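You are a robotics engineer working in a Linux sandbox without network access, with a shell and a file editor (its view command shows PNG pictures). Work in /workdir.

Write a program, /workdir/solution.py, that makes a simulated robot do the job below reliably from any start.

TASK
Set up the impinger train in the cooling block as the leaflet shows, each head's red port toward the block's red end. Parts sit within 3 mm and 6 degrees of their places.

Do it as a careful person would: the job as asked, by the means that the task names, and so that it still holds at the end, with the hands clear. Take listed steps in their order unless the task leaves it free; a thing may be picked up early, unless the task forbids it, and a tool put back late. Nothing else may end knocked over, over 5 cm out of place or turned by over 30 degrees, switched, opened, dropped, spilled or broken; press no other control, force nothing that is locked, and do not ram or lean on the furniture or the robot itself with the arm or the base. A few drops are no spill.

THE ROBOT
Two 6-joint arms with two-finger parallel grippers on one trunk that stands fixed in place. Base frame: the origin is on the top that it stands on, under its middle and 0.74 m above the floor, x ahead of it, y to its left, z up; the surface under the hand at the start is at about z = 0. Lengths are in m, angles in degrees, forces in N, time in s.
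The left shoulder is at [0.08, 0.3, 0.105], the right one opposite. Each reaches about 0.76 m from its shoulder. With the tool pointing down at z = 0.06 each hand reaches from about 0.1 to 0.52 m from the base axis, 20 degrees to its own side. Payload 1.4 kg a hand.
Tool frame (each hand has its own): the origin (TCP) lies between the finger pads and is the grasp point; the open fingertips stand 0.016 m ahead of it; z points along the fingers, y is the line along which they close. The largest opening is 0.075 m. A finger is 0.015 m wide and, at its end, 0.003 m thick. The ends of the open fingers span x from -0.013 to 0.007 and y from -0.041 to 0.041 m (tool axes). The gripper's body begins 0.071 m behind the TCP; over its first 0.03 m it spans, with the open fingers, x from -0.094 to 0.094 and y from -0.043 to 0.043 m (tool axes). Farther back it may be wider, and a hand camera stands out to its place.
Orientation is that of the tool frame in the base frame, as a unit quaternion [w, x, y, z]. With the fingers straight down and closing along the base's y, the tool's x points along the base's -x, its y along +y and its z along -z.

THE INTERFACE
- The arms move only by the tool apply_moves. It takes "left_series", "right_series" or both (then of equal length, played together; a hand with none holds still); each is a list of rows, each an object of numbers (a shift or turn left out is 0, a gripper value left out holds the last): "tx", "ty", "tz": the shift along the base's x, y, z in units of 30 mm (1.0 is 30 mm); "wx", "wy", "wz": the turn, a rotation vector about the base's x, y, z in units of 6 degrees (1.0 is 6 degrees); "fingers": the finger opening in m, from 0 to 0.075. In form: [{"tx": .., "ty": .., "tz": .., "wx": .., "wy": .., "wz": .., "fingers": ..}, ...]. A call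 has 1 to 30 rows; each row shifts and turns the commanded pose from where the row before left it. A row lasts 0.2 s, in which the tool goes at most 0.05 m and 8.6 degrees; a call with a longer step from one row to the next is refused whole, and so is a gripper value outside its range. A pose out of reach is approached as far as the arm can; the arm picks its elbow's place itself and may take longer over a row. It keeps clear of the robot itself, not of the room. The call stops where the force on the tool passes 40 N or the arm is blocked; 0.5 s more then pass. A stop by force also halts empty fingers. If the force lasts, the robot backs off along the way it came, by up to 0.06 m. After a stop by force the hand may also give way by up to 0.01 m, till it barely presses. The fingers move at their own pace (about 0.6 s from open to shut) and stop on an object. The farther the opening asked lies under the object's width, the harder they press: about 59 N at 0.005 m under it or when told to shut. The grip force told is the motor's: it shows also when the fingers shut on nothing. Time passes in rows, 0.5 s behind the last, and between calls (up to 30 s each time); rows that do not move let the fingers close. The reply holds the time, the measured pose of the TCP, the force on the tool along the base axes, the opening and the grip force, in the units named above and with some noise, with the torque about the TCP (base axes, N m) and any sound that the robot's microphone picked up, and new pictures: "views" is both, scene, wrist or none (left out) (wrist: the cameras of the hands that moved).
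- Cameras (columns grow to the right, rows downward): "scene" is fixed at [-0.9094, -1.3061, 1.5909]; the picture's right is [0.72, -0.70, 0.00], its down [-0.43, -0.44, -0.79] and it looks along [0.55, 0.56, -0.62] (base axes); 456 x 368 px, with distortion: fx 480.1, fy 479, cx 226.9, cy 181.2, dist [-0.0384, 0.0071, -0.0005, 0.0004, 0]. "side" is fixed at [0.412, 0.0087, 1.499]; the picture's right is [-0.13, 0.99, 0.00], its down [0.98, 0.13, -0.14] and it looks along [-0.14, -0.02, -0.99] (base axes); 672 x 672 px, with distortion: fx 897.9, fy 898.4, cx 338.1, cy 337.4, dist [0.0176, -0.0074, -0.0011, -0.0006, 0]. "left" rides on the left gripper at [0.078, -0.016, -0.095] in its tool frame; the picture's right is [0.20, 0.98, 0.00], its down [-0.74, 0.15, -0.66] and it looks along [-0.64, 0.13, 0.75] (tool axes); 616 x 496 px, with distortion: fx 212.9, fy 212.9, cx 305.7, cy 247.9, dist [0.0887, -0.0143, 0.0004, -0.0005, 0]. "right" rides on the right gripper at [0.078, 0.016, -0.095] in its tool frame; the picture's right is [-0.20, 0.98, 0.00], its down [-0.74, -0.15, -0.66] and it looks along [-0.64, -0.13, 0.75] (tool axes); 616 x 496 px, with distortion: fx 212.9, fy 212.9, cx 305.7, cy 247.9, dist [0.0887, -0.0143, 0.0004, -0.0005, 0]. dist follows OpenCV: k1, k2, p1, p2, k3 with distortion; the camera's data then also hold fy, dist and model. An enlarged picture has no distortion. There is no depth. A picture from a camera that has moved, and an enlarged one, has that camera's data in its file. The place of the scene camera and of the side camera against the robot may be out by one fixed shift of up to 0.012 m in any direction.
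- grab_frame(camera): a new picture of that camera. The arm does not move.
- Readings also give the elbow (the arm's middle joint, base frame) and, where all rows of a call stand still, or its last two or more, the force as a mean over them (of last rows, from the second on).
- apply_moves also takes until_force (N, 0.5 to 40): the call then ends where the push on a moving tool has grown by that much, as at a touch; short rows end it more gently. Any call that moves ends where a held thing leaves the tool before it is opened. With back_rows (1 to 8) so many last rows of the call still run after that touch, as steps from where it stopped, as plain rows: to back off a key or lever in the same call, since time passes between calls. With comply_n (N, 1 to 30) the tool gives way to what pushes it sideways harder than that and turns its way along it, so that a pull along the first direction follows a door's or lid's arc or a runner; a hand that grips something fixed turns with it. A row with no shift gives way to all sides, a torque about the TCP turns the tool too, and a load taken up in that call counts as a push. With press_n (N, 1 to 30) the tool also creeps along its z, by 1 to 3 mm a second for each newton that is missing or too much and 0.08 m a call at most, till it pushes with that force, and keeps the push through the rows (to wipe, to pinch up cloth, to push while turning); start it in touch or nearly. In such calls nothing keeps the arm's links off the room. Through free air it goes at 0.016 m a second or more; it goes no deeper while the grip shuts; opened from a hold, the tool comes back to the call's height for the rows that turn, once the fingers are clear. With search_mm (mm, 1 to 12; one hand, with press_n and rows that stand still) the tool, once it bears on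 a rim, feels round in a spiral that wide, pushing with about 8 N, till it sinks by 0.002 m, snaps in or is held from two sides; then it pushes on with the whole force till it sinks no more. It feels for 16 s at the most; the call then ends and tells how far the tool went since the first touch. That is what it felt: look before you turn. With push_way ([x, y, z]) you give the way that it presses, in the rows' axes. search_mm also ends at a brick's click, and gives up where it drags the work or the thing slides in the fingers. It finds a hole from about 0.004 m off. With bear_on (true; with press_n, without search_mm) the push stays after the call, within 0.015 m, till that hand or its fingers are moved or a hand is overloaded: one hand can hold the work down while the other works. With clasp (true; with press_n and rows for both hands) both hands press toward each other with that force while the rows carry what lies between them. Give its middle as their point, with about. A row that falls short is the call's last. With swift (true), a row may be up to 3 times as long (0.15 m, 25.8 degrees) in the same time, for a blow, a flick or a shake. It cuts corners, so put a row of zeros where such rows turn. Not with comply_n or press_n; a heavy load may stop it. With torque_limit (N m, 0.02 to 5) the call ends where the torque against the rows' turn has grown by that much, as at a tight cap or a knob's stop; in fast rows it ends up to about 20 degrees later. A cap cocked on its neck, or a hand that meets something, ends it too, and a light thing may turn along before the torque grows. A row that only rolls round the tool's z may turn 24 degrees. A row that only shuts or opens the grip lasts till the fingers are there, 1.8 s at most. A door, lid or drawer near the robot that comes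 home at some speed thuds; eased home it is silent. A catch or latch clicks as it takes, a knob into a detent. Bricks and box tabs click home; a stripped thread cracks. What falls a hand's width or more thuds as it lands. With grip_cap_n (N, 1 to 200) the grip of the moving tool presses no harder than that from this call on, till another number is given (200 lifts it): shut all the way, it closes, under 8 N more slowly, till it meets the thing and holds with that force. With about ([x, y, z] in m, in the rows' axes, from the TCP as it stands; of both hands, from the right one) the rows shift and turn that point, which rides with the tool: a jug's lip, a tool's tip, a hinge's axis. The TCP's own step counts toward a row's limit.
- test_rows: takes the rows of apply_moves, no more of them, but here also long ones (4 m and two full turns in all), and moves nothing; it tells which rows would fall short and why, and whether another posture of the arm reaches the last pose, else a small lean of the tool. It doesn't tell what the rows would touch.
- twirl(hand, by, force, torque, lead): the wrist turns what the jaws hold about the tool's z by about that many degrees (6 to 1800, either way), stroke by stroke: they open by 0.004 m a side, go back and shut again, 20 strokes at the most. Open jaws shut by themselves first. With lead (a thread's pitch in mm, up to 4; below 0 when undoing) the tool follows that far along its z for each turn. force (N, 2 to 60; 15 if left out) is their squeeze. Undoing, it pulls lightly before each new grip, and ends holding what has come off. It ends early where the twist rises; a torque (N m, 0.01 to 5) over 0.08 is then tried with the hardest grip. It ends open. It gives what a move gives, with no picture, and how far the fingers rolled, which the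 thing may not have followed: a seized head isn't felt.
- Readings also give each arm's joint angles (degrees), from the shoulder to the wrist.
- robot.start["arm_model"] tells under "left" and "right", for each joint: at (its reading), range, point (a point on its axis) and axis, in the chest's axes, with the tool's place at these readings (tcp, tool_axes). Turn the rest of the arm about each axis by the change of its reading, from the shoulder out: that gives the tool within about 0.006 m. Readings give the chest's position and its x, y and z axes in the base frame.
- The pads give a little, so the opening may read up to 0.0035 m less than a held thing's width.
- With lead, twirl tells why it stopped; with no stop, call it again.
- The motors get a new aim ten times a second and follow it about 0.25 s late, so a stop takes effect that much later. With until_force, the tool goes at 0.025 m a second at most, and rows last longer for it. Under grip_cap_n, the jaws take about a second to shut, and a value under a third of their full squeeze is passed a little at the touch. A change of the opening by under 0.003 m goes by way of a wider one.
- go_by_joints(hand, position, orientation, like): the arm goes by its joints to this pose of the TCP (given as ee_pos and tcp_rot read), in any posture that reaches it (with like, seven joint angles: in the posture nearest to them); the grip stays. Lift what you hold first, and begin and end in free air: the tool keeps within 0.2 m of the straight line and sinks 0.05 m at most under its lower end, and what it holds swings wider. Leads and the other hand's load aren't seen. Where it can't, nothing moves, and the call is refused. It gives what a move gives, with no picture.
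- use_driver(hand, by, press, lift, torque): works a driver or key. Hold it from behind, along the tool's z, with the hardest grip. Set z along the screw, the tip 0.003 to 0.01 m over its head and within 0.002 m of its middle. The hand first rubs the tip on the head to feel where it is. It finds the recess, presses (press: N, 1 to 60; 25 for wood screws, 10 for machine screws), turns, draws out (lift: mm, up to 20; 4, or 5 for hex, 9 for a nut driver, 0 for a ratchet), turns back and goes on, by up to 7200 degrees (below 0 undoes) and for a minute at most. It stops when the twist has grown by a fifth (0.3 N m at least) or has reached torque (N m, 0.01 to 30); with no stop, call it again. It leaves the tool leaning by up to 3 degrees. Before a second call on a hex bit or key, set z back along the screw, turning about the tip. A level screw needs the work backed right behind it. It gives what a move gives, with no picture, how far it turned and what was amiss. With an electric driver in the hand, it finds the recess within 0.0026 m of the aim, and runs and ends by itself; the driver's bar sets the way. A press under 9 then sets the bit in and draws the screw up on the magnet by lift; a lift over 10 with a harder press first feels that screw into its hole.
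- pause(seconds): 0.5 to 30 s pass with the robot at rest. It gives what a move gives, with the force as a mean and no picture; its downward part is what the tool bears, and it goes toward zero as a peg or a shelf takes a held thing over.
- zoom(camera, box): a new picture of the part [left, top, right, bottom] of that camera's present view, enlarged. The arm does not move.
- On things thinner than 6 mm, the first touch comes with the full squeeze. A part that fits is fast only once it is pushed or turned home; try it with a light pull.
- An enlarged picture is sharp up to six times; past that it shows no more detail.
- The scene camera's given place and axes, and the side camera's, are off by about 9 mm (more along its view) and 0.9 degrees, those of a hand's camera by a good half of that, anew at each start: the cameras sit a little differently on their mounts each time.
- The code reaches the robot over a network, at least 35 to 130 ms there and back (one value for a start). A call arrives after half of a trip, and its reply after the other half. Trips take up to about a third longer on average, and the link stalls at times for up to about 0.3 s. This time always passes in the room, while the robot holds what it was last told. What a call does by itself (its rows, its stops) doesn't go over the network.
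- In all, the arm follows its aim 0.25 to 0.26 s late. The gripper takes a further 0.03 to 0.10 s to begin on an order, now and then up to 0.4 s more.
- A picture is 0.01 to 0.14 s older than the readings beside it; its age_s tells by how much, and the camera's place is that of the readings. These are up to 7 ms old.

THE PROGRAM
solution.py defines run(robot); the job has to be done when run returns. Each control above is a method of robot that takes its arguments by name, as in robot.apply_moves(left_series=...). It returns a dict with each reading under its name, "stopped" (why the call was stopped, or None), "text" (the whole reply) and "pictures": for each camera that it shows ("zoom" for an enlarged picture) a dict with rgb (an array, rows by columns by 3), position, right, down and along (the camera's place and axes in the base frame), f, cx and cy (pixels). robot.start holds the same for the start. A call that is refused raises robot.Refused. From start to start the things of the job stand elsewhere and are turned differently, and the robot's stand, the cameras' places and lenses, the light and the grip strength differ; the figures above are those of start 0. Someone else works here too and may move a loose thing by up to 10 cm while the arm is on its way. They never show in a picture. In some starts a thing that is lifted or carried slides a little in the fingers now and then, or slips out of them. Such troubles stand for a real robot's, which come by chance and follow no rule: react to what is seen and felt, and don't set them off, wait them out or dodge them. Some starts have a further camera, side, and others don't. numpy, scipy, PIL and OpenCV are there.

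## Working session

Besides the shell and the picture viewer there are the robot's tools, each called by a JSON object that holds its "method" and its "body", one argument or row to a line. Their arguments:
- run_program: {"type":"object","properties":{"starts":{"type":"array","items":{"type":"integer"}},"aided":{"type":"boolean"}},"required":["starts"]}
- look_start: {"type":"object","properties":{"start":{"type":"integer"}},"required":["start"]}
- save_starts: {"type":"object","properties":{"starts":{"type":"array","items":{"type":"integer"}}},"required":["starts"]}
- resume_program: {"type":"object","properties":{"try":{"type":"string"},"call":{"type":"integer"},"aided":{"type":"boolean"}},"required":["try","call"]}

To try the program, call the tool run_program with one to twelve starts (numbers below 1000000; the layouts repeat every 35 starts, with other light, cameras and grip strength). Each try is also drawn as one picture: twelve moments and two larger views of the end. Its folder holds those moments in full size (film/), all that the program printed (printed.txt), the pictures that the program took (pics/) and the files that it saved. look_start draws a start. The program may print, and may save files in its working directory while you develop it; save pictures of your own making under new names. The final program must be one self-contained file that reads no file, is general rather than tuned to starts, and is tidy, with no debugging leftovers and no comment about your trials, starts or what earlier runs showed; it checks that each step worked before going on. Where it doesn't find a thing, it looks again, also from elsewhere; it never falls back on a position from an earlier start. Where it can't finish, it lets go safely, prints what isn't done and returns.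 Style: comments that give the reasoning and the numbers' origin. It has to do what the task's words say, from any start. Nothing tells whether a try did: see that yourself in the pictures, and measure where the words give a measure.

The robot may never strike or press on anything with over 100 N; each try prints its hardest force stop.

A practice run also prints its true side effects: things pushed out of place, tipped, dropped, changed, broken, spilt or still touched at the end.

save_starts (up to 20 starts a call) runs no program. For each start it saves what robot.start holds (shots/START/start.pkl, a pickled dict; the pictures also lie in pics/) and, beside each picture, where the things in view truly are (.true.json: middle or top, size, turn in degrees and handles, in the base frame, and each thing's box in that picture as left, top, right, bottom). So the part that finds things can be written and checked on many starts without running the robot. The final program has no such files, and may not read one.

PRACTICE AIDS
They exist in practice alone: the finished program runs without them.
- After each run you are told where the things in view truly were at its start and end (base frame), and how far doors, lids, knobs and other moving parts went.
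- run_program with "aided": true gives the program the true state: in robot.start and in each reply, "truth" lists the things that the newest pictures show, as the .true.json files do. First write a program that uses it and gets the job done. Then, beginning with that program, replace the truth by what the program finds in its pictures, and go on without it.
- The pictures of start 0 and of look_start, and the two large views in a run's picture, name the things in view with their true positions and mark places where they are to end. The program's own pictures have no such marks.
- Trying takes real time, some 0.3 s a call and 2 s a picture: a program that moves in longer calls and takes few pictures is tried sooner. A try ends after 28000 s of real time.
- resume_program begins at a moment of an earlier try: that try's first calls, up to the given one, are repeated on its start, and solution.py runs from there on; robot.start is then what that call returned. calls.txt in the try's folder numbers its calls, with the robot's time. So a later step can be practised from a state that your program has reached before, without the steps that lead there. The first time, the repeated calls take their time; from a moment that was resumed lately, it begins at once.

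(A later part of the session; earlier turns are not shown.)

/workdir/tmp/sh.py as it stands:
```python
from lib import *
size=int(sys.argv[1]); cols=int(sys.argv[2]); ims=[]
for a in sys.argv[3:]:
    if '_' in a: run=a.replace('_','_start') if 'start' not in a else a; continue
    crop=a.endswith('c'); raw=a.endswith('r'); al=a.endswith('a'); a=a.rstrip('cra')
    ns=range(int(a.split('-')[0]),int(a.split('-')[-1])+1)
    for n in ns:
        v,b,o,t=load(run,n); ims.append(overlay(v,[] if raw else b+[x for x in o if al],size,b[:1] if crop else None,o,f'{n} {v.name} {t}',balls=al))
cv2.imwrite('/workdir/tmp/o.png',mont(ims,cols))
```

{"method": "run_program", "body": {
  "starts": [22,34]
}}

```text
start 22: the program ran to its end; ended at 1146 s after 789 calls; force stops 0; side effects: none; picture: runs/021_start22/film.png
truly, at the start (base frame, m): impinger bottle middle [0.402, 0.019, 0.053], turned 98.0 degrees; impinger bottle middle [0.473, -0.019, 0.053], turned 171.0 degrees; impinger bottle middle [0.483, 0.113, 0.053], turned 66.0 degrees; impinger bottle middle [0.437, -0.221, 0.053], turned -34.0 degrees; impinger head middle [0.367, -0.543, 0.018], turned -157.0 degrees; impinger head middle [0.48, -0.329, 0.018], turned 180.0 degrees; impinger head middle [0.462, -0.402, 0.018], turned -169.0 degrees; impinger head middle [0.179, -0.4, 0.018], turned 141.0 degrees; bridge tube middle [0.399, -0.039, 0.031], turned -134.0 degrees; bridge tube middle [0.118, -0.067, 0.024], turned 86.0 degrees; bridge tube middle [0.146, 0.085, 0.024], turned -143.0 degrees; inlet nozzle middle [0.492, -0.188, 0.021], turned 51.0 degrees; outlet nipple middle [0.199, -0.107, 0.021], turned -137.0 degrees; display board middle [0.367, 0.425, 0.007],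 turned -90.0 degrees; head stand middle [0.334, -0.455, 0.048], turned -2.0 degrees; battery cell middle [0.283, 0.435, 0.016], turned 90.0 degrees
truly, at the end (base frame, m): impinger bottle middle [0.375, -0.055, 0.059], turned 80.0 degrees; impinger bottle middle [0.375, -0.125, 0.059], turned 176.0 degrees; impinger bottle middle [0.375, -0.195, 0.059], turned 63.0 degrees; impinger bottle middle [0.375, -0.265, 0.059], turned -56.0 degrees; impinger head middle [0.375, -0.195, 0.079], turned -89.0 degrees; impinger head middle [0.375, -0.125, 0.079], turned -90.0 degrees; impinger head middle [0.375, -0.266, 0.079], turned -90.0 degrees; impinger head middle [0.375, -0.055, 0.079], turned -90.0 degrees; bridge tube middle [0.375, -0.09, 0.144], turned -91.0 degrees; bridge tube middle [0.375, -0.16, 0.144], turned -89.0 degrees; bridge tube middle [0.375, -0.23, 0.144], turned 90.0 degrees; inlet nozzle middle [0.375, -0.044, 0.141], turned 61.0 degrees; outlet nipple middle [0.376, -0.276, 0.141], turned -128.0 degrees; battery cell middle [0.247, 0.435, 0.016], turned -90.0 degrees; head stand middle [0.334, -0.455, 0.048], turned -2.0 degrees; battery cell middle [0.283, 0.435, 0.016], turned 90.0 degrees
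The impinger train is set up.

start 34: the program ran to its end; ended at 1177 s after 796 calls; force stops 0; side effects: none; picture: runs/021_start34/film.png
truly, at the start (base frame, m): impinger bottle middle [0.449, -0.021, 0.053], turned -2.0 degrees; impinger bottle middle [0.307, -0.193, 0.053], turned -24.0 degrees; impinger bottle middle [0.337, -0.016, 0.053], turned -77.0 degrees; impinger bottle middle [0.323, -0.101, 0.053], turned -113.0 degrees; impinger head middle [0.154, -0.454, 0.018], turned -75.0 degrees; impinger head middle [0.185, -0.58, 0.018], turned -142.0 degrees; impinger head middle [0.427, -0.203, 0.013], turned -103.0 degrees; impinger head middle [0.369, -0.505, 0.018], turned -38.0 degrees; bridge tube middle [0.152, -0.005, 0.024], turned 129.0 degrees; bridge tube middle [0.444, -0.466, 0.024], turned 79.0 degrees; bridge tube middle [0.317, -0.397, 0.024], turned 17.0 degrees; inlet nozzle middle [0.312, -0.512, 0.021], turned 1.0 degrees; outlet nipple middle [0.396, -0.047, 0.021], turned -1.0 degrees; air pump middle [0.445, 0.325, 0.022], turned 0.0 degrees; display board middle [0.367, 0.275, 0.007], turned -90.0 degrees; battery cell middle [0.283, 0.285, 0.016], turned 90.0 degrees
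truly, at the end (base frame, m): impinger bottle middle [0.375, -0.275, 0.059], turned -73.0 degrees; impinger bottle middle [0.375, -0.205, 0.059], turned -41.0 degrees; impinger bottle middle [0.375, -0.345, 0.059], turned -156.0 degrees; impinger bottle middle [0.375, -0.415, 0.059], turned -162.0 degrees; impinger head middle [0.376, -0.275, 0.079], turned -90.0 degrees; impinger head middle [0.375, -0.416, 0.079], turned -91.0 degrees; impinger head middle [0.375, -0.205, 0.079], turned -91.0 degrees; impinger head middle [0.376, -0.345, 0.079], turned -90.0 degrees; bridge tube middle [0.375, -0.24, 0.144], turned 91.0 degrees; bridge tube middle [0.376, -0.311, 0.144], turned -90.0 degrees; bridge tube middle [0.375, -0.38, 0.144], turned 89.0 degrees; inlet nozzle middle [0.375, -0.195, 0.141], turned 144.0 degrees; outlet nipple middle [0.375, -0.426, 0.141], turned -26.0 degrees; head stand middle [0.335, -0.58, 0.048], turned 0.0 degrees; fittings block middle [0.25, -0.31, 0.01], turned -90.0 degrees; battery cell middle [0.247, 0.285, 0.016], turned -90.0 degrees
The impinger train is set up.
```

{"method": "run_program", "body": {
  "starts": [0,3,4,11,14,19,20,25,26,27,29,31]
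}}

```text
start 0: the program ran to its end; ended at 1275 s after 844 calls; force stops 0; side effects: none; picture: runs/022_start0/film.png
truly, at the start (base frame, m): impinger bottle middle [0.506, 0.276, 0.053], turned -14.0 degrees; impinger bottle middle [0.16, 0.198, 0.053], turned -142.0 degrees; impinger bottle middle [0.269, 0.201, 0.053], turned 123.0 degrees; impinger bottle middle [0.116, 0.079, 0.053], turned 127.0 degrees; impinger head middle [0.169, -0.102, 0.018], turned -139.0 degrees; impinger head middle [0.589, -0.339, 0.018], turned 66.0 degrees; impinger head middle [0.347, -0.185, 0.031], turned 50.0 degrees; impinger head middle [0.487, -0.013, 0.018], turned 7.0 degrees; bridge tube middle [0.428, 0.129, 0.024], turned -139.0 degrees; bridge tube middle [0.337, 0.161, 0.024], turned 145.0 degrees; bridge tube middle [0.31, -0.03, 0.024], turned 99.0 degrees; inlet nozzle middle [0.12, -0.19, 0.021], turned 171.0 degrees; outlet nipple middle [0.479, 0.106, 0.021], turned -79.0 degrees; head stand middle [0.411, -0.326, 0.048], turned 13.0 degrees; display board middle [0.367, 0.575, 0.007], turned -90.0 degrees; cell block middle [0.265, 0.585, 0.011], turned -90.0 degrees
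truly, at the end (base frame, m): impinger bottle middle [0.375, 0.095, 0.059], turned -123.0 degrees; impinger bottle middle [0.375, 0.025, 0.059], turned 102.0 degrees; impinger bottle middle [0.375, -0.045, 0.059], turned 67.0 degrees; impinger bottle middle [0.375, -0.115, 0.059], turned 46.0 degrees; impinger head middle [0.376, 0.025, 0.079], turned -90.0 degrees; impinger head middle [0.375, -0.115, 0.079], turned -91.0 degrees; impinger head middle [0.376, -0.045, 0.079], turned -91.0 degrees; impinger head middle [0.375, 0.096, 0.079], turned -90.0 degrees; bridge tube middle [0.375, 0.061, 0.144], turned 90.0 degrees; bridge tube middle [0.375, -0.079, 0.144], turned 90.0 degrees; bridge tube middle [0.376, -0.01, 0.144], turned 90.0 degrees; inlet nozzle middle [0.375, 0.106, 0.141], turned -70.0 degrees; outlet nipple middle [0.375, -0.125, 0.141], turned -69.0 degrees; cell block middle [0.265, 0.585, 0.011], turned -90.0 degrees; display board middle [0.367, 0.575, 0.007], turned -90.0 degrees; air pump middle [0.445, 0.625, 0.022], turned 0.0 degrees
The impinger train is set up.

start 3: the program ran to its end; ended at 1201 s after 771 calls; force stops 0; side effects: none; picture: runs/022_start3/film.png
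truly, at the start (base frame, m): impinger bottle middle [0.469, -0.025, 0.053], turned -94.0 degrees; impinger bottle middle [0.139, 0.09, 0.053], turned 19.0 degrees; impinger bottle middle [0.355, 0.283, 0.053], turned 9.0 degrees; impinger bottle middle [0.239, 0.182, 0.053], turned 97.0 degrees; impinger head middle [0.596, -0.379, 0.018], turned -16.0 degrees; impinger head middle [0.313, -0.411, 0.018], turned 121.0 degrees; impinger head middle [0.421, -0.226, 0.018], turned 96.0 degrees; impinger head middle [0.416, -0.41, 0.018], turned 118.0 degrees; bridge tube middle [0.305, 0.139, 0.024], turned -23.0 degrees; bridge tube middle [0.285, 0.255, 0.024], turned 97.0 degrees; bridge tube middle [0.454, 0.084, 0.024], turned 138.0 degrees; inlet nozzle middle [0.174, -0.302, 0.021], turned -81.0 degrees; outlet nipple middle [0.405, 0.188, 0.021], turned -62.0 degrees; head stand middle [0.457, -0.344, 0.048], turned -8.0 degrees; display board middle [0.367, 0.525, 0.007], turned -90.0 degrees; battery cell middle [0.283, 0.535, 0.016], turned 90.0 degrees
truly, at the end (base frame, m): impinger bottle middle [0.375, -0.025, 0.059], turned -52.0 degrees; impinger bottle middle [0.375, 0.045, 0.059], turned 75.0 degrees; impinger bottle middle [0.375, -0.095, 0.059], turned -4.0 degrees; impinger bottle middle [0.375, -0.165, 0.059], turned 145.0 degrees; impinger head middle [0.375, -0.096, 0.079], turned -90.0 degrees; impinger head middle [0.375, -0.025, 0.079], turned -89.0 degrees; impinger head middle [0.375, 0.045, 0.079], turned -90.0 degrees; impinger head middle [0.375, -0.165, 0.079], turned -88.0 degrees; bridge tube middle [0.375, -0.061, 0.144], turned -90.0 degrees; bridge tube middle [0.375, 0.01, 0.144], turned 90.0 degrees; bridge tube middle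 [0.375, -0.13, 0.144], turned 90.0 degrees; inlet nozzle middle [0.375, 0.055, 0.141], turned -51.0 degrees; outlet nipple middle [0.376, -0.176, 0.141], turned -102.0 degrees; battery cell middle [0.247, 0.535, 0.016], turned -90.0 degrees; battery cell middle [0.283, 0.535, 0.016], turned 90.0 degrees; cell block middle [0.265, 0.535, 0.011], turned -90.0 degrees
The impinger train is set up.

start 4: the program ran to its end; ended at 1370 s after 893 calls; force stops 0; side effects: none; picture: runs/022_start4/film.png
truly, at the start (base frame, m): impinger bottle middle [0.456, 0.433, 0.053], turned -168.0 degrees; impinger bottle middle [0.361, 0.455, 0.053], turned -15.0 degrees; impinger bottle middle [0.118, 0.499, 0.053], turned -93.0 degrees; impinger bottle middle [0.307, 0.159, 0.053], turned 36.0 degrees; impinger head middle [0.501, -0.077, 0.018], turned -160.0 degrees; impinger head middle [0.388, -0.003, 0.018], turned -52.0 degrees; impinger head middle [0.292, -0.028, 0.018], turned -142.0 degrees; impinger head middle [0.173, 0.112, 0.018], turned 23.0 degrees; bridge tube middle [0.332, 0.412, 0.024], turned -2.0 degrees; bridge tube middle [0.228, 0.417, 0.024], turned -170.0 degrees; bridge tube middle [0.283, 0.053, 0.024], turned -94.0 degrees; inlet nozzle middle [0.132, 0.279, 0.021], turned 95.0 degrees; outlet nipple middle [0.321, 0.035, 0.021], turned -7.0 degrees; battery cell middle [0.247, 0.785, 0.016], turned -90.0 degrees; cell block middle [0.265, 0.785, 0.011], turned -90.0 degrees; battery cell middle [0.283, 0.785, 0.016], turned 90.0 degrees
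truly, at the end (base frame, m): impinger bottle middle [0.375, 0.225, 0.059], turned 65.0 degrees; impinger bottle middle [0.375, 0.295, 0.059], turned -76.0 degrees; impinger bottle middle [0.375, 0.155, 0.059], turned 151.0 degrees; impinger bottle middle [0.375, 0.085, 0.059], turned 61.0 degrees; impinger head middle [0.375, 0.084, 0.079], turned -91.0 degrees; impinger head middle [0.375, 0.295, 0.079], turned -90.0 degrees; impinger head middle [0.375, 0.155, 0.079], turned -90.0 degrees; impinger head middle [0.376, 0.225, 0.079], turned -91.0 degrees; bridge tube middle [0.375, 0.189, 0.144], turned -90.0 degrees; bridge tube middle [0.376, 0.261, 0.144], turned 90.0 degrees; bridge tube middle [0.375, 0.119, 0.144], turned -90.0 degrees; inlet nozzle middle [0.375, 0.306, 0.141], turned 8.0 degrees; outlet nipple middle [0.375, 0.074, 0.141], turned -116.0 degrees; battery cell middle [0.247, 0.785, 0.016], turned -90.0 degrees; battery cell middle [0.283, 0.785, 0.016], turned 90.0 degrees; cell block middle [0.265, 0.785, 0.011], turned -90.0 degrees
The impinger train is set up.

start 11: the program ran to its end; ended at 1113 s after 729 calls; force stops 0; side effects: none; picture: runs/022_start11/film.png
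truly, at the start (base frame, m): impinger bottle middle [0.048, 0.114, 0.053], turned -133.0 degrees; impinger bottle middle [0.277, -0.01, 0.053], turned 94.0 degrees; impinger bottle middle [0.294, 0.204, 0.053], turned -25.0 degrees; impinger bottle middle [0.178, 0.241, 0.053], turned 129.0 degrees; impinger head middle [0.39, -0.256, 0.018], turned -23.0 degrees; impinger head middle [0.164, -0.476, 0.018], turned -20.0 degrees; impinger head middle [0.329, -0.322, 0.024], turned 65.0 degrees; impinger head middle [0.141, -0.417, 0.018], turned -180.0 degrees; bridge tube middle [0.063, -0.152, 0.024], turned -89.0 degrees; bridge tube middle [0.397, 0.055, 0.024], turned -52.0 degrees; bridge tube middle [0.427, -0.063, 0.024], turned 85.0 degrees; inlet nozzle middle [0.139, -0.117, 0.021], turned 119.0 degrees; outlet nipple middle [0.284, -0.173, 0.021], turned 56.0 degrees; head stand middle [0.289, -0.378, 0.048], turned 9.0 degrees; display board middle [0.317, 0.525, 0.007], turned -90.0 degrees; air pump middle [0.395, 0.575, 0.022], turned 0.0 degrees
truly, at the end (base frame, m): impinger bottle middle [0.325, -0.025, 0.059], turned -106.0 degrees; impinger bottle middle [0.325, 0.045, 0.059], turned 91.0 degrees; impinger bottle middle [0.325, -0.095, 0.059], turned -139.0 degrees; impinger bottle middle [0.325, -0.165, 0.059], turned -14.0 degrees; impinger head middle [0.326, 0.045, 0.079], turned -89.0 degrees; impinger head middle [0.325, -0.024, 0.079], turned -92.0 degrees; impinger head middle [0.325, -0.095, 0.079], turned -91.0 degrees; impinger head middle [0.325, -0.165, 0.079], turned -89.0 degrees; bridge tube middle [0.325, -0.129, 0.144], turned 90.0 degrees; bridge tube middle [0.325, -0.06, 0.144], turned -88.0 degrees; bridge tube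 middle [0.325, 0.011, 0.144], turned 89.0 degrees; inlet nozzle middle [0.325, 0.056, 0.141], turned 180.0 degrees; outlet nipple middle [0.325, -0.175, 0.141], turned 124.0 degrees; battery cell middle [0.197, 0.535, 0.016], turned -90.0 degrees; battery cell middle [0.233, 0.535, 0.016], turned 90.0 degrees; cell block middle [0.215, 0.535, 0.011], turned -90.0 degrees
The impinger train is set up.

start 14: the program ran to its end; ended at 1075 s after 723 calls; force stops 0; side effects: none; picture: runs/022_start14/film.png
truly, at the start (base frame, m): impinger bottle middle [0.223, 0.173, 0.053], turned -22.0 degrees; impinger bottle middle [0.455, 0.213, 0.053], turned -56.0 degrees; impinger bottle middle [0.389, 0.216, 0.053], turned -112.0 degrees; impinger bottle middle [0.17, 0.053, 0.053], turned -67.0 degrees; impinger head middle [0.518, -0.38, 0.018], turned 167.0 degrees; impinger head middle [0.315, -0.48, 0.018], turned 96.0 degrees; impinger head middle [0.175, -0.406, 0.018], turned 171.0 degrees; impinger head middle [0.446, -0.058, 0.018], turned 168.0 degrees; bridge tube middle [0.395, 0.076, 0.007], turned -128.0 degrees; bridge tube middle [0.397, -0.236, 0.031], turned 125.0 degrees; bridge tube middle [0.128, -0.132, 0.024], turned -166.0 degrees; inlet nozzle middle [0.335, -0.035, 0.021], turned -155.0 degrees; outlet nipple middle [0.336, 0.138, 0.021], turned 118.0 degrees; head stand middle [0.335, -0.38, 0.048], turned 0.0 degrees; display board middle [0.367, 0.475, 0.007], turned -90.0 degrees; battery cell middle [0.283, 0.485, 0.016], turned 90.0 degrees
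truly, at the end (base frame, m): impinger bottle middle [0.375, -0.005, 0.059], turned -132.0 degrees; impinger bottle middle [0.375, -0.075, 0.059], turned -77.0 degrees; impinger bottle middle [0.375, -0.145, 0.059], turned -75.0 degrees; impinger bottle middle [0.375, -0.215, 0.059], turned -133.0 degrees; impinger head middle [0.375, -0.145, 0.079], turned -90.0 degrees; impinger head middle [0.375, -0.076, 0.079], turned -90.0 degrees; impinger head middle [0.375, -0.216, 0.079], turned -90.0 degrees; impinger head middle [0.375, -0.006, 0.079], turned -90.0 degrees; bridge tube middle [0.375, -0.18, 0.144], turned 90.0 degrees; bridge tube middle [0.375, -0.111, 0.144], turned -90.0 degrees; bridge tube middle [0.375, -0.041, 0.144], turned -90.0 degrees; inlet nozzle middle [0.375, 0.005, 0.141], turned -83.0 degrees; outlet nipple middle [0.376, -0.226, 0.141], turned 39.0 degrees; battery cell middle [0.247, 0.485, 0.016], turned -90.0 degrees; battery cell middle [0.283, 0.485, 0.016], turned 90.0 degrees; cell block middle [0.265, 0.485, 0.011], turned -90.0 degrees
The impinger train is set up.

start 19: the program ran to its end; ended at 1158 s after 765 calls; force stops 0; side effects: none; picture: runs/022_start19/film.png
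truly, at the start (base frame, m): impinger bottle middle [0.318, 0.081, 0.053], turned 102.0 degrees; impinger bottle middle [0.393, 0.208, 0.053], turned 126.0 degrees; impinger bottle middle [0.22, 0.094, 0.053], turned 110.0 degrees; impinger bottle middle [0.455, -0.179, 0.053], turned -170.0 degrees; impinger head middle [0.334, -0.481, 0.018], turned 11.0 degrees; impinger head middle [0.54, -0.505, 0.024], turned -112.0 degrees; impinger head middle [0.563, -0.398, 0.018], turned -123.0 degrees; impinger head middle [0.411, -0.131, 0.058], turned 177.0 degrees; bridge tube middle [0.299, -0.051, 0.024], turned -105.0 degrees; bridge tube middle [0.167, -0.229, 0.024], turned -84.0 degrees; bridge tube middle [0.46, -0.057, 0.024], turned 95.0 degrees; inlet nozzle middle [0.287, -0.371, 0.021], turned 34.0 degrees; outlet nipple middle [0.417, 0.025, 0.021], turned 123.0 degrees; display board middle [0.367, 0.425, 0.007], turned -90.0 degrees; head stand middle [0.431, -0.454, 0.048], turned -7.0 degrees; battery cell middle [0.283, 0.435, 0.016], turned 90.0 degrees
truly, at the end (base frame, m): impinger bottle middle [0.375, -0.055, 0.059], turned 67.0 degrees; impinger bottle middle [0.375, -0.125, 0.059], turned 126.0 degrees; impinger bottle middle [0.375, -0.195, 0.059], turned 33.0 degrees; impinger bottle middle [0.375, -0.265, 0.059], turned 156.0 degrees; impinger head middle [0.376, -0.195, 0.079], turned -90.0 degrees; impinger head middle [0.375, -0.266, 0.079], turned -91.0 degrees; impinger head middle [0.374, -0.125, 0.079], turned -91.0 degrees; impinger head middle [0.375, -0.055, 0.079], turned -90.0 degrees; bridge tube middle [0.375, -0.091, 0.144], turned -91.0 degrees; bridge tube middle [0.375, -0.231, 0.144], turned -91.0 degrees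; bridge tube middle [0.375, -0.159, 0.144], turned 92.0 degrees; inlet nozzle middle [0.376, -0.045, 0.141], turned 55.0 degrees; outlet nipple middle [0.286, -0.295, 0.008], turned 2.0 degrees; battery cell middle [0.247, 0.435, 0.016], turned -90.0 degrees; battery cell middle [0.283, 0.435, 0.016], turned 90.0 degrees; cell block middle [0.265, 0.435, 0.011], turned -90.0 degrees
Giving up: there is no way to take a nipple.
Not done: the nipple of step 13 is not in place.

start 20: the program ran to its end; ended at 1395 s after 950 calls; force stops 0; side effects: none; picture: runs/022_start20/film.png
truly, at the start (base frame, m): impinger bottle middle [0.384, 0.184, 0.053], turned 131.0 degrees; impinger bottle middle [0.237, -0.274, 0.053], turned 13.0 degrees; impinger bottle middle [0.16, 0.049, 0.053], turned -58.0 degrees; impinger bottle middle [0.413, 0.298, 0.053], turned -156.0 degrees; impinger head middle [0.314, -0.061, 0.012], turned 34.0 degrees; impinger head middle [0.38, -0.441, 0.018], turned 151.0 degrees; impinger head middle [0.396, -0.304, 0.018], turned -99.0 degrees; impinger head middle [0.461, 0.005, 0.018], turned -154.0 degrees; bridge tube middle [0.083, -0.171, 0.024], turned -22.0 degrees; bridge tube middle [0.175, 0.127, 0.024], turned 102.0 degrees; bridge tube middle [0.336, 0.051, 0.024], turned -79.0 degrees; inlet nozzle middle [0.442, -0.185, 0.021], turned -115.0 degrees; outlet nipple middle [0.325, -0.033, 0.008], turned 123.0 degrees; head stand middle [0.354, -0.359, 0.048], turned -1.0 degrees; display board middle [0.367, 0.525, 0.007], turned -90.0 degrees; battery cell middle [0.283, 0.535, 0.016], turned 90.0 degrees
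truly, at the end (base frame, m): impinger bottle middle [0.375, 0.045, 0.059], turned 114.0 degrees; impinger bottle middle [0.375, -0.025, 0.059], turned -37.0 degrees; impinger bottle middle [0.375, -0.095, 0.059], turned -88.0 degrees; impinger bottle middle [0.375, -0.165, 0.059], turned 173.0 degrees; impinger head middle [0.375, -0.025, 0.079], turned -90.0 degrees; impinger head middle [0.375, -0.165, 0.079], turned -90.0 degrees; impinger head middle [0.375, -0.095, 0.079], turned -89.0 degrees; impinger head middle [0.375, 0.045, 0.079], turned -90.0 degrees; bridge tube middle [0.375, -0.129, 0.144], turned 89.0 degrees; bridge tube middle [0.375, 0.011, 0.144], turned 91.0 degrees; bridge tube middle [0.375, -0.06, 0.144], turned -90.0 degrees; inlet nozzle middle [0.375, 0.056, 0.141], turned -123.0 degrees; outlet nipple middle [0.375, -0.176, 0.141], turned 19.0 degrees; battery cell middle [0.247, 0.535, 0.016], turned -90.0 degrees; battery cell middle [0.283, 0.535, 0.016], turned 90.0 degrees; cell block middle [0.265, 0.535, 0.011], turned -90.0 degrees
The impinger train is set up.

start 25: the program ran to its end; ended at 1120 s after 774 calls; force stops 0; side effects: none; picture: runs/022_start25/film.png
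truly, at the start (base frame, m): impinger bottle middle [0.322, 0.265, 0.053], turned -100.0 degrees; impinger bottle middle [0.322, 0.331, 0.053], turned -90.0 degrees; impinger bottle middle [0.228, 0.259, 0.053], turned 126.0 degrees; impinger bottle middle [0.468, -0.021, 0.053], turned -166.0 degrees; impinger head middle [0.473, -0.111, 0.011], turned -105.0 degrees; impinger head middle [0.487, -0.13, 0.012], turned 138.0 degrees; impinger head middle [0.447, -0.384, 0.018], turned -5.0 degrees; impinger head middle [0.066, -0.101, 0.018], turned -108.0 degrees; bridge tube middle [0.113, -0.057, 0.024], turned -173.0 degrees; bridge tube middle [0.44, 0.091, 0.024], turned -52.0 degrees; bridge tube middle [0.169, -0.122, 0.024], turned -159.0 degrees; inlet nozzle middle [0.171, 0.056, 0.021], turned -103.0 degrees; outlet nipple middle [0.113, 0.131, 0.021], turned -74.0 degrees; head stand middle [0.376, -0.301, 0.048], turned -3.0 degrees; display board middle [0.367, 0.575, 0.007], turned -90.0 degrees; cell block middle [0.265, 0.585, 0.011], turned -90.0 degrees
truly, at the end (base frame, m): impinger bottle middle [0.375, 0.095, 0.059], turned -171.0 degrees; impinger bottle middle [0.375, 0.025, 0.059], turned -156.0 degrees; impinger bottle middle [0.375, -0.045, 0.059], turned 99.0 degrees; impinger bottle middle [0.375, -0.115, 0.059], turned -84.0 degrees; impinger head middle [0.375, -0.045, 0.079], turned -90.0 degrees; impinger head middle [0.375, 0.025, 0.079], turned -90.0 degrees; impinger head middle [0.376, -0.115, 0.079], turned -90.0 degrees; impinger head middle [0.375, 0.095, 0.079], turned -90.0 degrees; bridge tube middle [0.375, -0.01, 0.144], turned -90.0 degrees; bridge tube middle [0.375, 0.061, 0.144], turned 90.0 degrees;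 bridge tube middle [0.376, -0.08, 0.144], turned -90.0 degrees; inlet nozzle middle [0.376, 0.106, 0.141], turned -144.0 degrees; outlet nipple middle [0.376, -0.125, 0.141], turned -171.0 degrees; cell block middle [0.265, 0.585, 0.011], turned -90.0 degrees; display board middle [0.367, 0.575, 0.007], turned -90.0 degrees; air pump middle [0.445, 0.625, 0.022], turned 0.0 degrees
The impinger train is set up.

start 26: the program ran to its end; ended at 1136 s after 754 calls; force stops 0; side effects: none; picture: runs/022_start26/film.png
truly, at the start (base frame, m): impinger bottle middle [0.136, -0.075, 0.053], turned -81.0 degrees; impinger bottle middle [0.421, -0.112, 0.053], turned -42.0 degrees; impinger bottle middle [0.135, -0.214, 0.053], turned 161.0 degrees; impinger bottle middle [0.349, 0.053, 0.053], turned -13.0 degrees; impinger head middle [0.433, -0.487, 0.018], turned 99.0 degrees; impinger head middle [0.184, -0.631, 0.018], turned -179.0 degrees; impinger head middle [0.424, -0.426, 0.018], turned 1.0 degrees; impinger head middle [0.27, -0.669, 0.018], turned 71.0 degrees; bridge tube middle [0.137, -0.34, 0.024], turned -97.0 degrees; bridge tube middle [0.121, -0.476, 0.024], turned 106.0 degrees; bridge tube middle [0.328, -0.114, 0.024], turned -113.0 degrees; inlet nozzle middle [0.416, -0.685, 0.021], turned -24.0 degrees; outlet nipple middle [0.457, -0.296, 0.021], turned 93.0 degrees; air pump middle [0.445, 0.325, 0.022], turned 0.0 degrees; display board middle [0.367, 0.275, 0.007], turned -90.0 degrees; battery cell middle [0.283, 0.285, 0.016], turned 90.0 degrees
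truly, at the end (base frame, m): impinger bottle middle [0.375, -0.205, 0.059], turned -150.0 degrees; impinger bottle middle [0.375, -0.275, 0.059], turned -29.0 degrees; impinger bottle middle [0.375, -0.345, 0.059], turned 117.0 degrees; impinger bottle middle [0.375, -0.415, 0.059], turned -87.0 degrees; impinger head middle [0.375, -0.275, 0.079], turned -90.0 degrees; impinger head middle [0.376, -0.345, 0.079], turned -90.0 degrees; impinger head middle [0.375, -0.416, 0.079], turned -91.0 degrees; impinger head middle [0.375, -0.205, 0.079], turned -90.0 degrees; bridge tube middle [0.375, -0.381, 0.144], turned -90.0 degrees; bridge tube middle [0.375, -0.239, 0.144], turned 91.0 degrees; bridge tube middle [0.376, -0.311, 0.144], turned -90.0 degrees; inlet nozzle middle [0.375, -0.194, 0.141], turned 41.0 degrees; outlet nipple middle [0.375, -0.426, 0.141], turned 120.0 degrees; head stand middle [0.335, -0.58, 0.048], turned 0.0 degrees; fittings block middle [0.25, -0.31, 0.01], turned -90.0 degrees; battery cell middle [0.247, 0.285, 0.016], turned -90.0 degrees
The impinger train is set up.

start 27: the program ran to its end; ended at 1166 s after 781 calls; force stops 0; side effects: none; picture: runs/022_start27/film.png
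truly, at the start (base frame, m): impinger bottle middle [0.42, 0.357, 0.053], turned -173.0 degrees; impinger bottle middle [0.165, 0.114, 0.053], turned 175.0 degrees; impinger bottle middle [0.289, 0.377, 0.053], turned 29.0 degrees; impinger bottle middle [0.315, 0.062, 0.053], turned -132.0 degrees; impinger head middle [0.474, -0.1, 0.018], turned -62.0 degrees; impinger head middle [0.466, 0.049, 0.013], turned 144.0 degrees; impinger head middle [0.159, -0.079, 0.018], turned -100.0 degrees; impinger head middle [0.324, -0.104, 0.018], turned -47.0 degrees; bridge tube middle [0.3, -0.053, 0.024], turned -162.0 degrees; bridge tube middle [0.314, 0.256, 0.006], turned -152.0 degrees; bridge tube middle [0.482, 0.084, 0.006], turned 134.0 degrees; inlet nozzle middle [0.455, 0.125, 0.021], turned -39.0 degrees; outlet nipple middle [0.463, 0.314, 0.021], turned -177.0 degrees; head stand middle [0.335, -0.18, 0.048], turned 0.0 degrees; fittings block middle [0.25, 0.09, 0.01], turned -90.0 degrees; leaflet middle [0.624, 0.13, 0.133], turned -90.0 degrees
truly, at the end (base frame, m): impinger bottle middle [0.375, 0.125, 0.059], turned 121.0 degrees; impinger bottle middle [0.375, 0.195, 0.059], turned -120.0 degrees; impinger bottle middle [0.375, 0.055, 0.059], turned -14.0 degrees; impinger bottle middle [0.375, -0.015, 0.059], turned 153.0 degrees; impinger head middle [0.375, 0.056, 0.079], turned -90.0 degrees; impinger head middle [0.376, 0.195, 0.079], turned -89.0 degrees; impinger head middle [0.374, 0.125, 0.079], turned -92.0 degrees; impinger head middle [0.375, -0.015, 0.079], turned -90.0 degrees; bridge tube middle [0.375, 0.161, 0.144], turned 89.0 degrees; bridge tube middle [0.375, 0.021, 0.144], turned 89.0 degrees; bridge tube middle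 [0.375, 0.091, 0.144], turned 91.0 degrees; inlet nozzle middle [0.376, 0.205, 0.141], turned -11.0 degrees; outlet nipple middle [0.375, -0.026, 0.141], turned 159.0 degrees; battery cell middle [0.283, 0.685, 0.016], turned 90.0 degrees; cell block middle [0.265, 0.685, 0.011], turned -90.0 degrees; display board middle [0.367, 0.675, 0.007], turned -90.0 degrees
The impinger train is set up.

start 29: the program ran to its end; ended at 1086 s after 702 calls; force stops 0; side effects: none; picture: runs/022_start29/film.png
truly, at the start (base frame, m): impinger bottle middle [0.301, 0.378, 0.053], turned 17.0 degrees; impinger bottle middle [0.46, 0.196, 0.053], turned -70.0 degrees; impinger bottle middle [0.422, 0.339, 0.053], turned 134.0 degrees; impinger bottle middle [0.453, 0.048, 0.053], turned 15.0 degrees; impinger head middle [0.233, -0.272, 0.018], turned -71.0 degrees; impinger head middle [0.161, -0.215, 0.018], turned -147.0 degrees; impinger head middle [0.512, -0.166, 0.018], turned -30.0 degrees; impinger head middle [0.472, -0.041, 0.018], turned -43.0 degrees; bridge tube middle [0.273, -0.116, 0.024], turned 166.0 degrees; bridge tube middle [0.187, -0.028, 0.024], turned -83.0 degrees; bridge tube middle [0.315, -0.051, 0.024], turned -90.0 degrees; inlet nozzle middle [0.453, -0.286, 0.021], turned 61.0 degrees; outlet nipple middle [0.177, 0.135, 0.021], turned 107.0 degrees; head stand middle [0.32, -0.198, 0.048], turned 2.0 degrees; fittings block middle [0.25, 0.09, 0.01], turned -90.0 degrees; leaflet middle [0.624, 0.13, 0.133], turned -90.0 degrees
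truly, at the end (base frame, m): impinger bottle middle [0.375, 0.195, 0.059], turned -58.0 degrees; impinger bottle middle [0.375, 0.125, 0.059], turned -101.0 degrees; impinger bottle middle [0.375, 0.055, 0.059], turned 101.0 degrees; impinger bottle middle [0.375, -0.015, 0.059], turned 70.0 degrees; impinger head middle [0.375, -0.015, 0.079], turned -91.0 degrees; impinger head middle [0.375, 0.055, 0.079], turned -90.0 degrees; impinger head middle [0.375, 0.125, 0.079], turned -90.0 degrees; impinger head middle [0.375, 0.195, 0.079], turned -90.0 degrees; bridge tube middle [0.375, 0.16, 0.144], turned 89.0 degrees; bridge tube middle [0.375, 0.089, 0.144], turned -89.0 degrees; bridge tube middle [0.375, 0.019, 0.144], turned -91.0 degrees; inlet nozzle middle [0.376, 0.205, 0.141], turned -109.0 degrees; outlet nipple middle [0.374, -0.026, 0.141], turned 137.0 degrees; battery cell middle [0.247, 0.685, 0.016], turned -90.0 degrees; battery cell middle [0.283, 0.685, 0.016], turned 90.0 degrees; cell block middle [0.265, 0.685, 0.011], turned -90.0 degrees
The impinger train is set up.

start 31: the program ran to its end; ended at 1146 s after 677 calls; force stops 0; side effects: none; picture: runs/022_start31/film.png
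truly, at the start (base frame, m): impinger bottle middle [0.232, 0.187, 0.053], turned 1.0 degrees; impinger bottle middle [0.148, 0.207, 0.053], turned -113.0 degrees; impinger bottle middle [0.195, 0.295, 0.053], turned 32.0 degrees; impinger bottle middle [0.396, -0.078, 0.053], turned -107.0 degrees; impinger head middle [0.315, -0.435, 0.018], turned -2.0 degrees; impinger head middle [0.462, -0.413, 0.018], turned -39.0 degrees; impinger head middle [0.419, -0.192, 0.018], turned -9.0 degrees; impinger head middle [0.417, -0.018, 0.054], turned 146.0 degrees; bridge tube middle [0.093, -0.118, 0.024], turned -109.0 degrees; bridge tube middle [0.258, -0.03, 0.006], turned -44.0 degrees; bridge tube middle [0.096, 0.059, 0.024], turned 154.0 degrees; inlet nozzle middle [0.371, 0.041, 0.021], turned 142.0 degrees; outlet nipple middle [0.26, 0.09, 0.021], turned -40.0 degrees; head stand middle [0.318, -0.362, 0.048], turned 14.0 degrees; leaflet middle [0.56, -0.084, 0.133], turned -90.0 degrees; display board middle [0.317, 0.525, 0.007], turned -90.0 degrees
truly, at the end (base frame, m): impinger bottle middle [0.325, 0.045, 0.059], turned -5.0 degrees; impinger bottle middle [0.325, -0.025, 0.059], turned -139.0 degrees; impinger bottle middle [0.325, -0.095, 0.059], turned 78.0 degrees; impinger bottle middle [0.325, -0.165, 0.059], turned -128.0 degrees; impinger head middle [0.325, -0.025, 0.079], turned -90.0 degrees; impinger head middle [0.324, 0.045, 0.079], turned -90.0 degrees; impinger head middle [0.325, -0.096, 0.079], turned -91.0 degrees; impinger head middle [0.325, -0.164, 0.079], turned -90.0 degrees; bridge tube middle [0.325, -0.061, 0.144], turned -90.0 degrees; bridge tube middle [0.325, -0.129, 0.144], turned 90.0 degrees; bridge tube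 middle [0.325, 0.011, 0.144], turned 91.0 degrees; inlet nozzle middle [0.371, 0.041, 0.021], turned 142.0 degrees; outlet nipple middle [0.26, 0.09, 0.021], turned -40.0 degrees; battery cell middle [0.197, 0.535, 0.016], turned -90.0 degrees; battery cell middle [0.233, 0.535, 0.016], turned 90.0 degrees; cell block middle [0.215, 0.535, 0.011], turned -90.0 degrees
Giving up: the nozzle lies otherwise than it seemed.
Not done: the nozzle of step 12 is not in place; the nipple of step 13 is not in place.
```

```bash
cd /workdir; for d in runs/021_* runs/022_*; do echo "== $d $(tail -1 $d/note.txt)"; grep "TROUBLE\|LOST\|CRASH" $d/note.txt | cut -c14-130 | head -12; done
```

```text
== runs/021_start22 1146 1563 112 c789 END
== runs/021_start34 1177 1585 118 c796 END
 c676 TROUBLE the nozzle does not sit properly
== runs/022_start0 1275 1792 127 c844 END
 c525 TROUBLE the head lies otherwise than it seemed
 c778 TROUBLE something holds the right hand back
== runs/022_start11 1113 1567 131 c729 END
 c666 TROUBLE the nipple lies otherwise than it seemed
== runs/022_start14 1075 1595 130 c723 END
== runs/022_start19 1158 1679 151 c765 END
 c711 TROUBLE the nipple could not be measured against its place
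 c754 TROUBLE the right arm was stopped: stopped in row 9 (right hand): the held thing left the tool; the commanded p
 c764 TROUBLE the nipple lies otherwise than it seemed
 c764 TROUBLE there is no way to take a nipple
 c764 TROUBLE there is no way to take a nipple
 c764 TROUBLE there is no way to take a nipple
 c764 TROUBLE there is no way to take a nipple
== runs/022_start20 1395 2112 195 c950 END
 c472 TROUBLE the nipple lies otherwise than it seemed
== runs/022_start25 1120 1608 124 c774 END
 c274 TROUBLE the head lies otherwise than it seemed
== runs/022_start26 1136 1652 120 c754 END
== runs/022_start27 1166 1665 132 c781 END
== runs/022_start29 1086 1564 111 c702 END
 c219 TROUBLE the head lies otherwise than it seemed
 c234 TROUBLE something holds the left hand back
== runs/022_start3 1200 1625 131 c771 END
 c667 TROUBLE the nozzle was not where it had been
== runs/022_start31 1146 1603 173 c677 END
 c109 TROUBLE there is no place to put the bridge down
 c109 TROUBLE there is no place to put the bridge down
 c109 TROUBLE there is no place to put the bridge down
 c359 TROUBLE the head lies otherwise than it seemed
 c601 TROUBLE the nozzle was not where it had been
 c606 TROUBLE the nozzle was not where it had been
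 c611 TROUBLE the nozzle was not where it had been
 c616 TROUBLE the nozzle was not where it had been
 c621 TROUBLE the nozzle was not where it had been
 c626 TROUBLE the nozzle was not where it had been
 c631 TROUBLE the nozzle was not where it had been
 c636 TROUBLE the nozzle was not where it had been
== runs/022_start4 1370 2054 166 c893 END
 c399 TROUBLE the left arm was stopped: stopped in row 7 (left hand): the held thing left the tool; the commanded pos
 c400 LOST head [137.19 559.25  26.2 ]
 c767 TROUBLE the nozzle lies otherwise than it seemed
 c782 TROUBLE the nozzle could not be measured against its place
 c790 TROUBLE the left arm does not reach there
```

```bash
cd /workdir && cat nt.sh; cat > nc.sh <<'E'
# usage: nc.sh RUN_S FROMCALL TOCALL [width]
awk -v a=$2 -v b=$3 '{c=substr($4,2)+0; if(c>=a&&c<=b) print}' runs/$(echo $1|sed 's/_/_start/')/note.txt | grep -v "${5:-    settle}" | sed 's/^ *[0-9]* *[0-9]* *[0-9]* //; s/  */ /g; s/\(\.[0-9]\)[0-9]\([] ]\)/\1\2/2g' | cut -c1-${4:-170}
E
sh nc.sh 022_31 594 612; echo; sh nc.sh 022_19 695 765
```

```text
# nt.sh RUN [from to]
grep -v "settle\|block \|adjust\|fixture\|examine" runs/$1/note.txt | sed 's/  */ /g; s/\[ /[/g; s/ False$//' | cut -c1-${4:-220} | sed -n "${2:-1},${3:-999}p"
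c595 refit 1 1.20 [ 0.4 0.0 -0.5 -0.2 0.2 -0.1] False
c595 measure [1.2 1.06 1.0] [0.9 1.0 0.9] off [ 0.1 -0.1 -0.0] tilt 0.5 arm [ 0.3 -0.4 -1.1 ] yaw [-0.6 0.3] left#233 right#234 side#235
c595 TAKE nozzle [374.01 42.5 21.2] left cost 3.1 w 22 [-37. 41. 66. 73. -0. 18.] [ 0. 0. 60. 209.4]
c599 again 0.06 [ 14.1 8.1 36.0 -32.2 -79.6 0.0] ['#236', '#237']
c601 inspect left 0.94 ['#238']
c601 TROUBLE the nozzle was not where it had been
c601 TAKE nozzle [365.42 44.9 21.2] left cost 5.6 w 22 [-32. 25. 92. 50. -10. 27.] [ 90. 0. 60. 209.4]
c604 again 0.15 [-11.8 61.1 35.5 70.7 -29.8 -0.0] ['#239', '#240']
c606 inspect left 0.87 ['#241']
c606 TROUBLE the nozzle was not where it had been
c606 TAKE nozzle [372.12 46.6 21.2] left cost 4.3 w 22 [-35. 38. 70. 71. -1. 31.] [ 77.9 45. 60. 209.4]
c609 again 0.00 [ -3.2 5.1 35.9 -51.5 -67.1 1.0] ['#242', '#243']
c611 inspect left 1.10 ['#244']
c611 TROUBLE the nozzle was not where it had been
c611 TAKE nozzle [372.62 39.8 21.2] left cost 5.1 w 22 [-37. 41. 66. 74. 0. 23.] [ 0. 0. 60. 209.4]

c699 refit 10 0.73 [-2. -0.6 1.6 0.2 -4.6 -0.0] False
c699 measure [0.71 0.9] [1.0 0.8 0.8] off [ 0.3 -0.7 17.9 ] tilt 4.5 arm [-0.0 0.1 0.8 ] yaw [0.8] right#281 left#282 scene#283
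c699 aim 0.84 4.47
c703 refit 16 0.70 [-0.7 -0.3 2.4 -0.2 0.6 0.0] False
c703 measure [0.69 0.9 ] [1.0 0.9 0.8] off [ 0.0 0.8 14.8] tilt 1.3 arm [-0.2 1.0 1.1] yaw [0.8] right#284 left#285 scene#286
c703 aim 0.84 1.26
c705 in [ 0.42 0.8 -0.8 -0.1 0.5 0.2] [-0.4, 0.2, 0.2]
c706 home [ 0.25 0.2 0.4 -0.1 -0.6 0.0] [-2.4, -0.6, 2.1] 
c711 refit 16 0.30 [-2.6 -0.1 -1.2 1.2 3.3 -0.0] False
c711 unmeasured ['right#287', 'left#288', 'scene#289']
c711 TROUBLE the nipple could not be measured against its place
c714 refit 16 0.40 [ -0.7 3.1 -10.2 3. -5.9 -0.1] False
c714 unmeasured ['right#290', 'left#291', 'scene#292']
c717 refit 16 0.32 [-6.0 3.3 -8.7 8.3 -0.7 0.0] #293
c717 unmeasured ['left#294']
c723 refit 16 0.37 [-1.5 0.1 -5.3 0.1 7.7 -0.1] False
c723 unmeasured ['right#295', 'side#296', 'scene#297']
c727 refit 16 0.30 [-1.6 3.5 0.3 5.2 -2.4 -0.1 ] False
c727 unmeasured ['left#298', 'right#299', 'side#300']
c734 examine nipple scene [ 51.67 -150.0 20. ] 0.0 None
c735 examine nipple scene [ 51.16 -119.2 20. ] 0.0 #301
c737 examine nipple scene [ 96.27 -569.9 20. ] 0.0 None
c738 examine nipple scene [ 117.78 -610.1 20. ] 0.0 None
c739 examine nipple scene [ 89.08 -508.5 20. ] 0.0 #302
c740 examine nipple scene [ 108.51 -535.4 20. ] 0.0 #303
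c741 examine nipple scene [ 79.9 -479.01 20. ] 0.0 #304
c742 examine nipple scene [ 88.98 -601.0 20. ] 0.0 None
c743 examine nipple scene [ 126.63 -577.3 20. ] 0.0 #305
c744 examine nipple scene [ 112.05 -658.9 20. ] 0.0 None
c754 TROUBLE the right arm was stopped: stopped in row 9 (right hand): the held thing left the tool; the commanded pose is now the measured one
c758 examine nipple side [ 285.83 -292.6 20. ] 1.0 #306
c760 inspect right 0.90 ['#307', '#308']
c760 TAKE nipple [ 289.53 -296.8 8.0] right cost 6.5 w 8 [-13. 5. 124. 59. -1. -75.] [ 0. 0. 60. 209.4]
c762 neighbour fittings rack 0.67 [-5.3 -0.1 0.6 -0.0 0.1 -0.1] #309
c764 again 0.97 [-3.3 1.5 0.9 -0.2 0.0 -1.0] ['#310', '#311']
c764 TROUBLE the nipple lies otherwise than it seemed
c764 TROUBLE there is no way to take a nipple
c764 TROUBLE there is no way to take a nipple
c764 TROUBLE there is no way to take a nipple
c764 TROUBLE there is no way to take a nipple
c765 END
```

```bash
cd /workdir/tmp && python3 sh.py 400 4 022_31 236a 237 238 239a 022_19 281 282 284 285 287 288 290 294; cd ..; sh nc.sh 022_19 676 696
```

```text
c677 refit 1 1.03 [-1.2 -2.7 1.4 0.2 0.5 0.0] False
c677 measure [0.92 0.8] [0.9 0.9 0.8 ] off [-0.4 0.6 -0.1] tilt 1.0 arm [-0.5 0.1 0.0] yaw [0.5] right#273 left#274 scene#275
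c677 TAKE nipple [419.07 25.8 21. ] right cost 1.3 w 8 [ 43. 45. 58. 63. -6. -22.] [ 0. 0. 60. 209.4]
c680 again 0.96 [ 5.0 -2.2 -0.9 0.7 -2.1 0.1] ['#276']
c687 width 6.00 [ 0.0 -0.2 -0.8 0.2 0.1 0. ]
c689 refit 1 0.85 [-0.0 0.0 -1.4 0.0 -1.4 -0. ] #277
c689 INSERT 13 nipple cost 0.32 facing -120 [ 4. 6. 88. 72. -1. -4.]
c691 refit 1 0.88 [ 0.6 0.6 -0.2 0.0 0.2 -0.0] #278
c693 refit 16 0.69 [ 1.3 -0.0 0.2 -0.9 5.2 0.5 ] False
c693 measure [0.69 0.9 ] [0.9 0.8] off [-3.0 2.1 26.9] tilt 7.7 arm [0.8 1.0 0.5] yaw [0.7] right#279 scene#280
```

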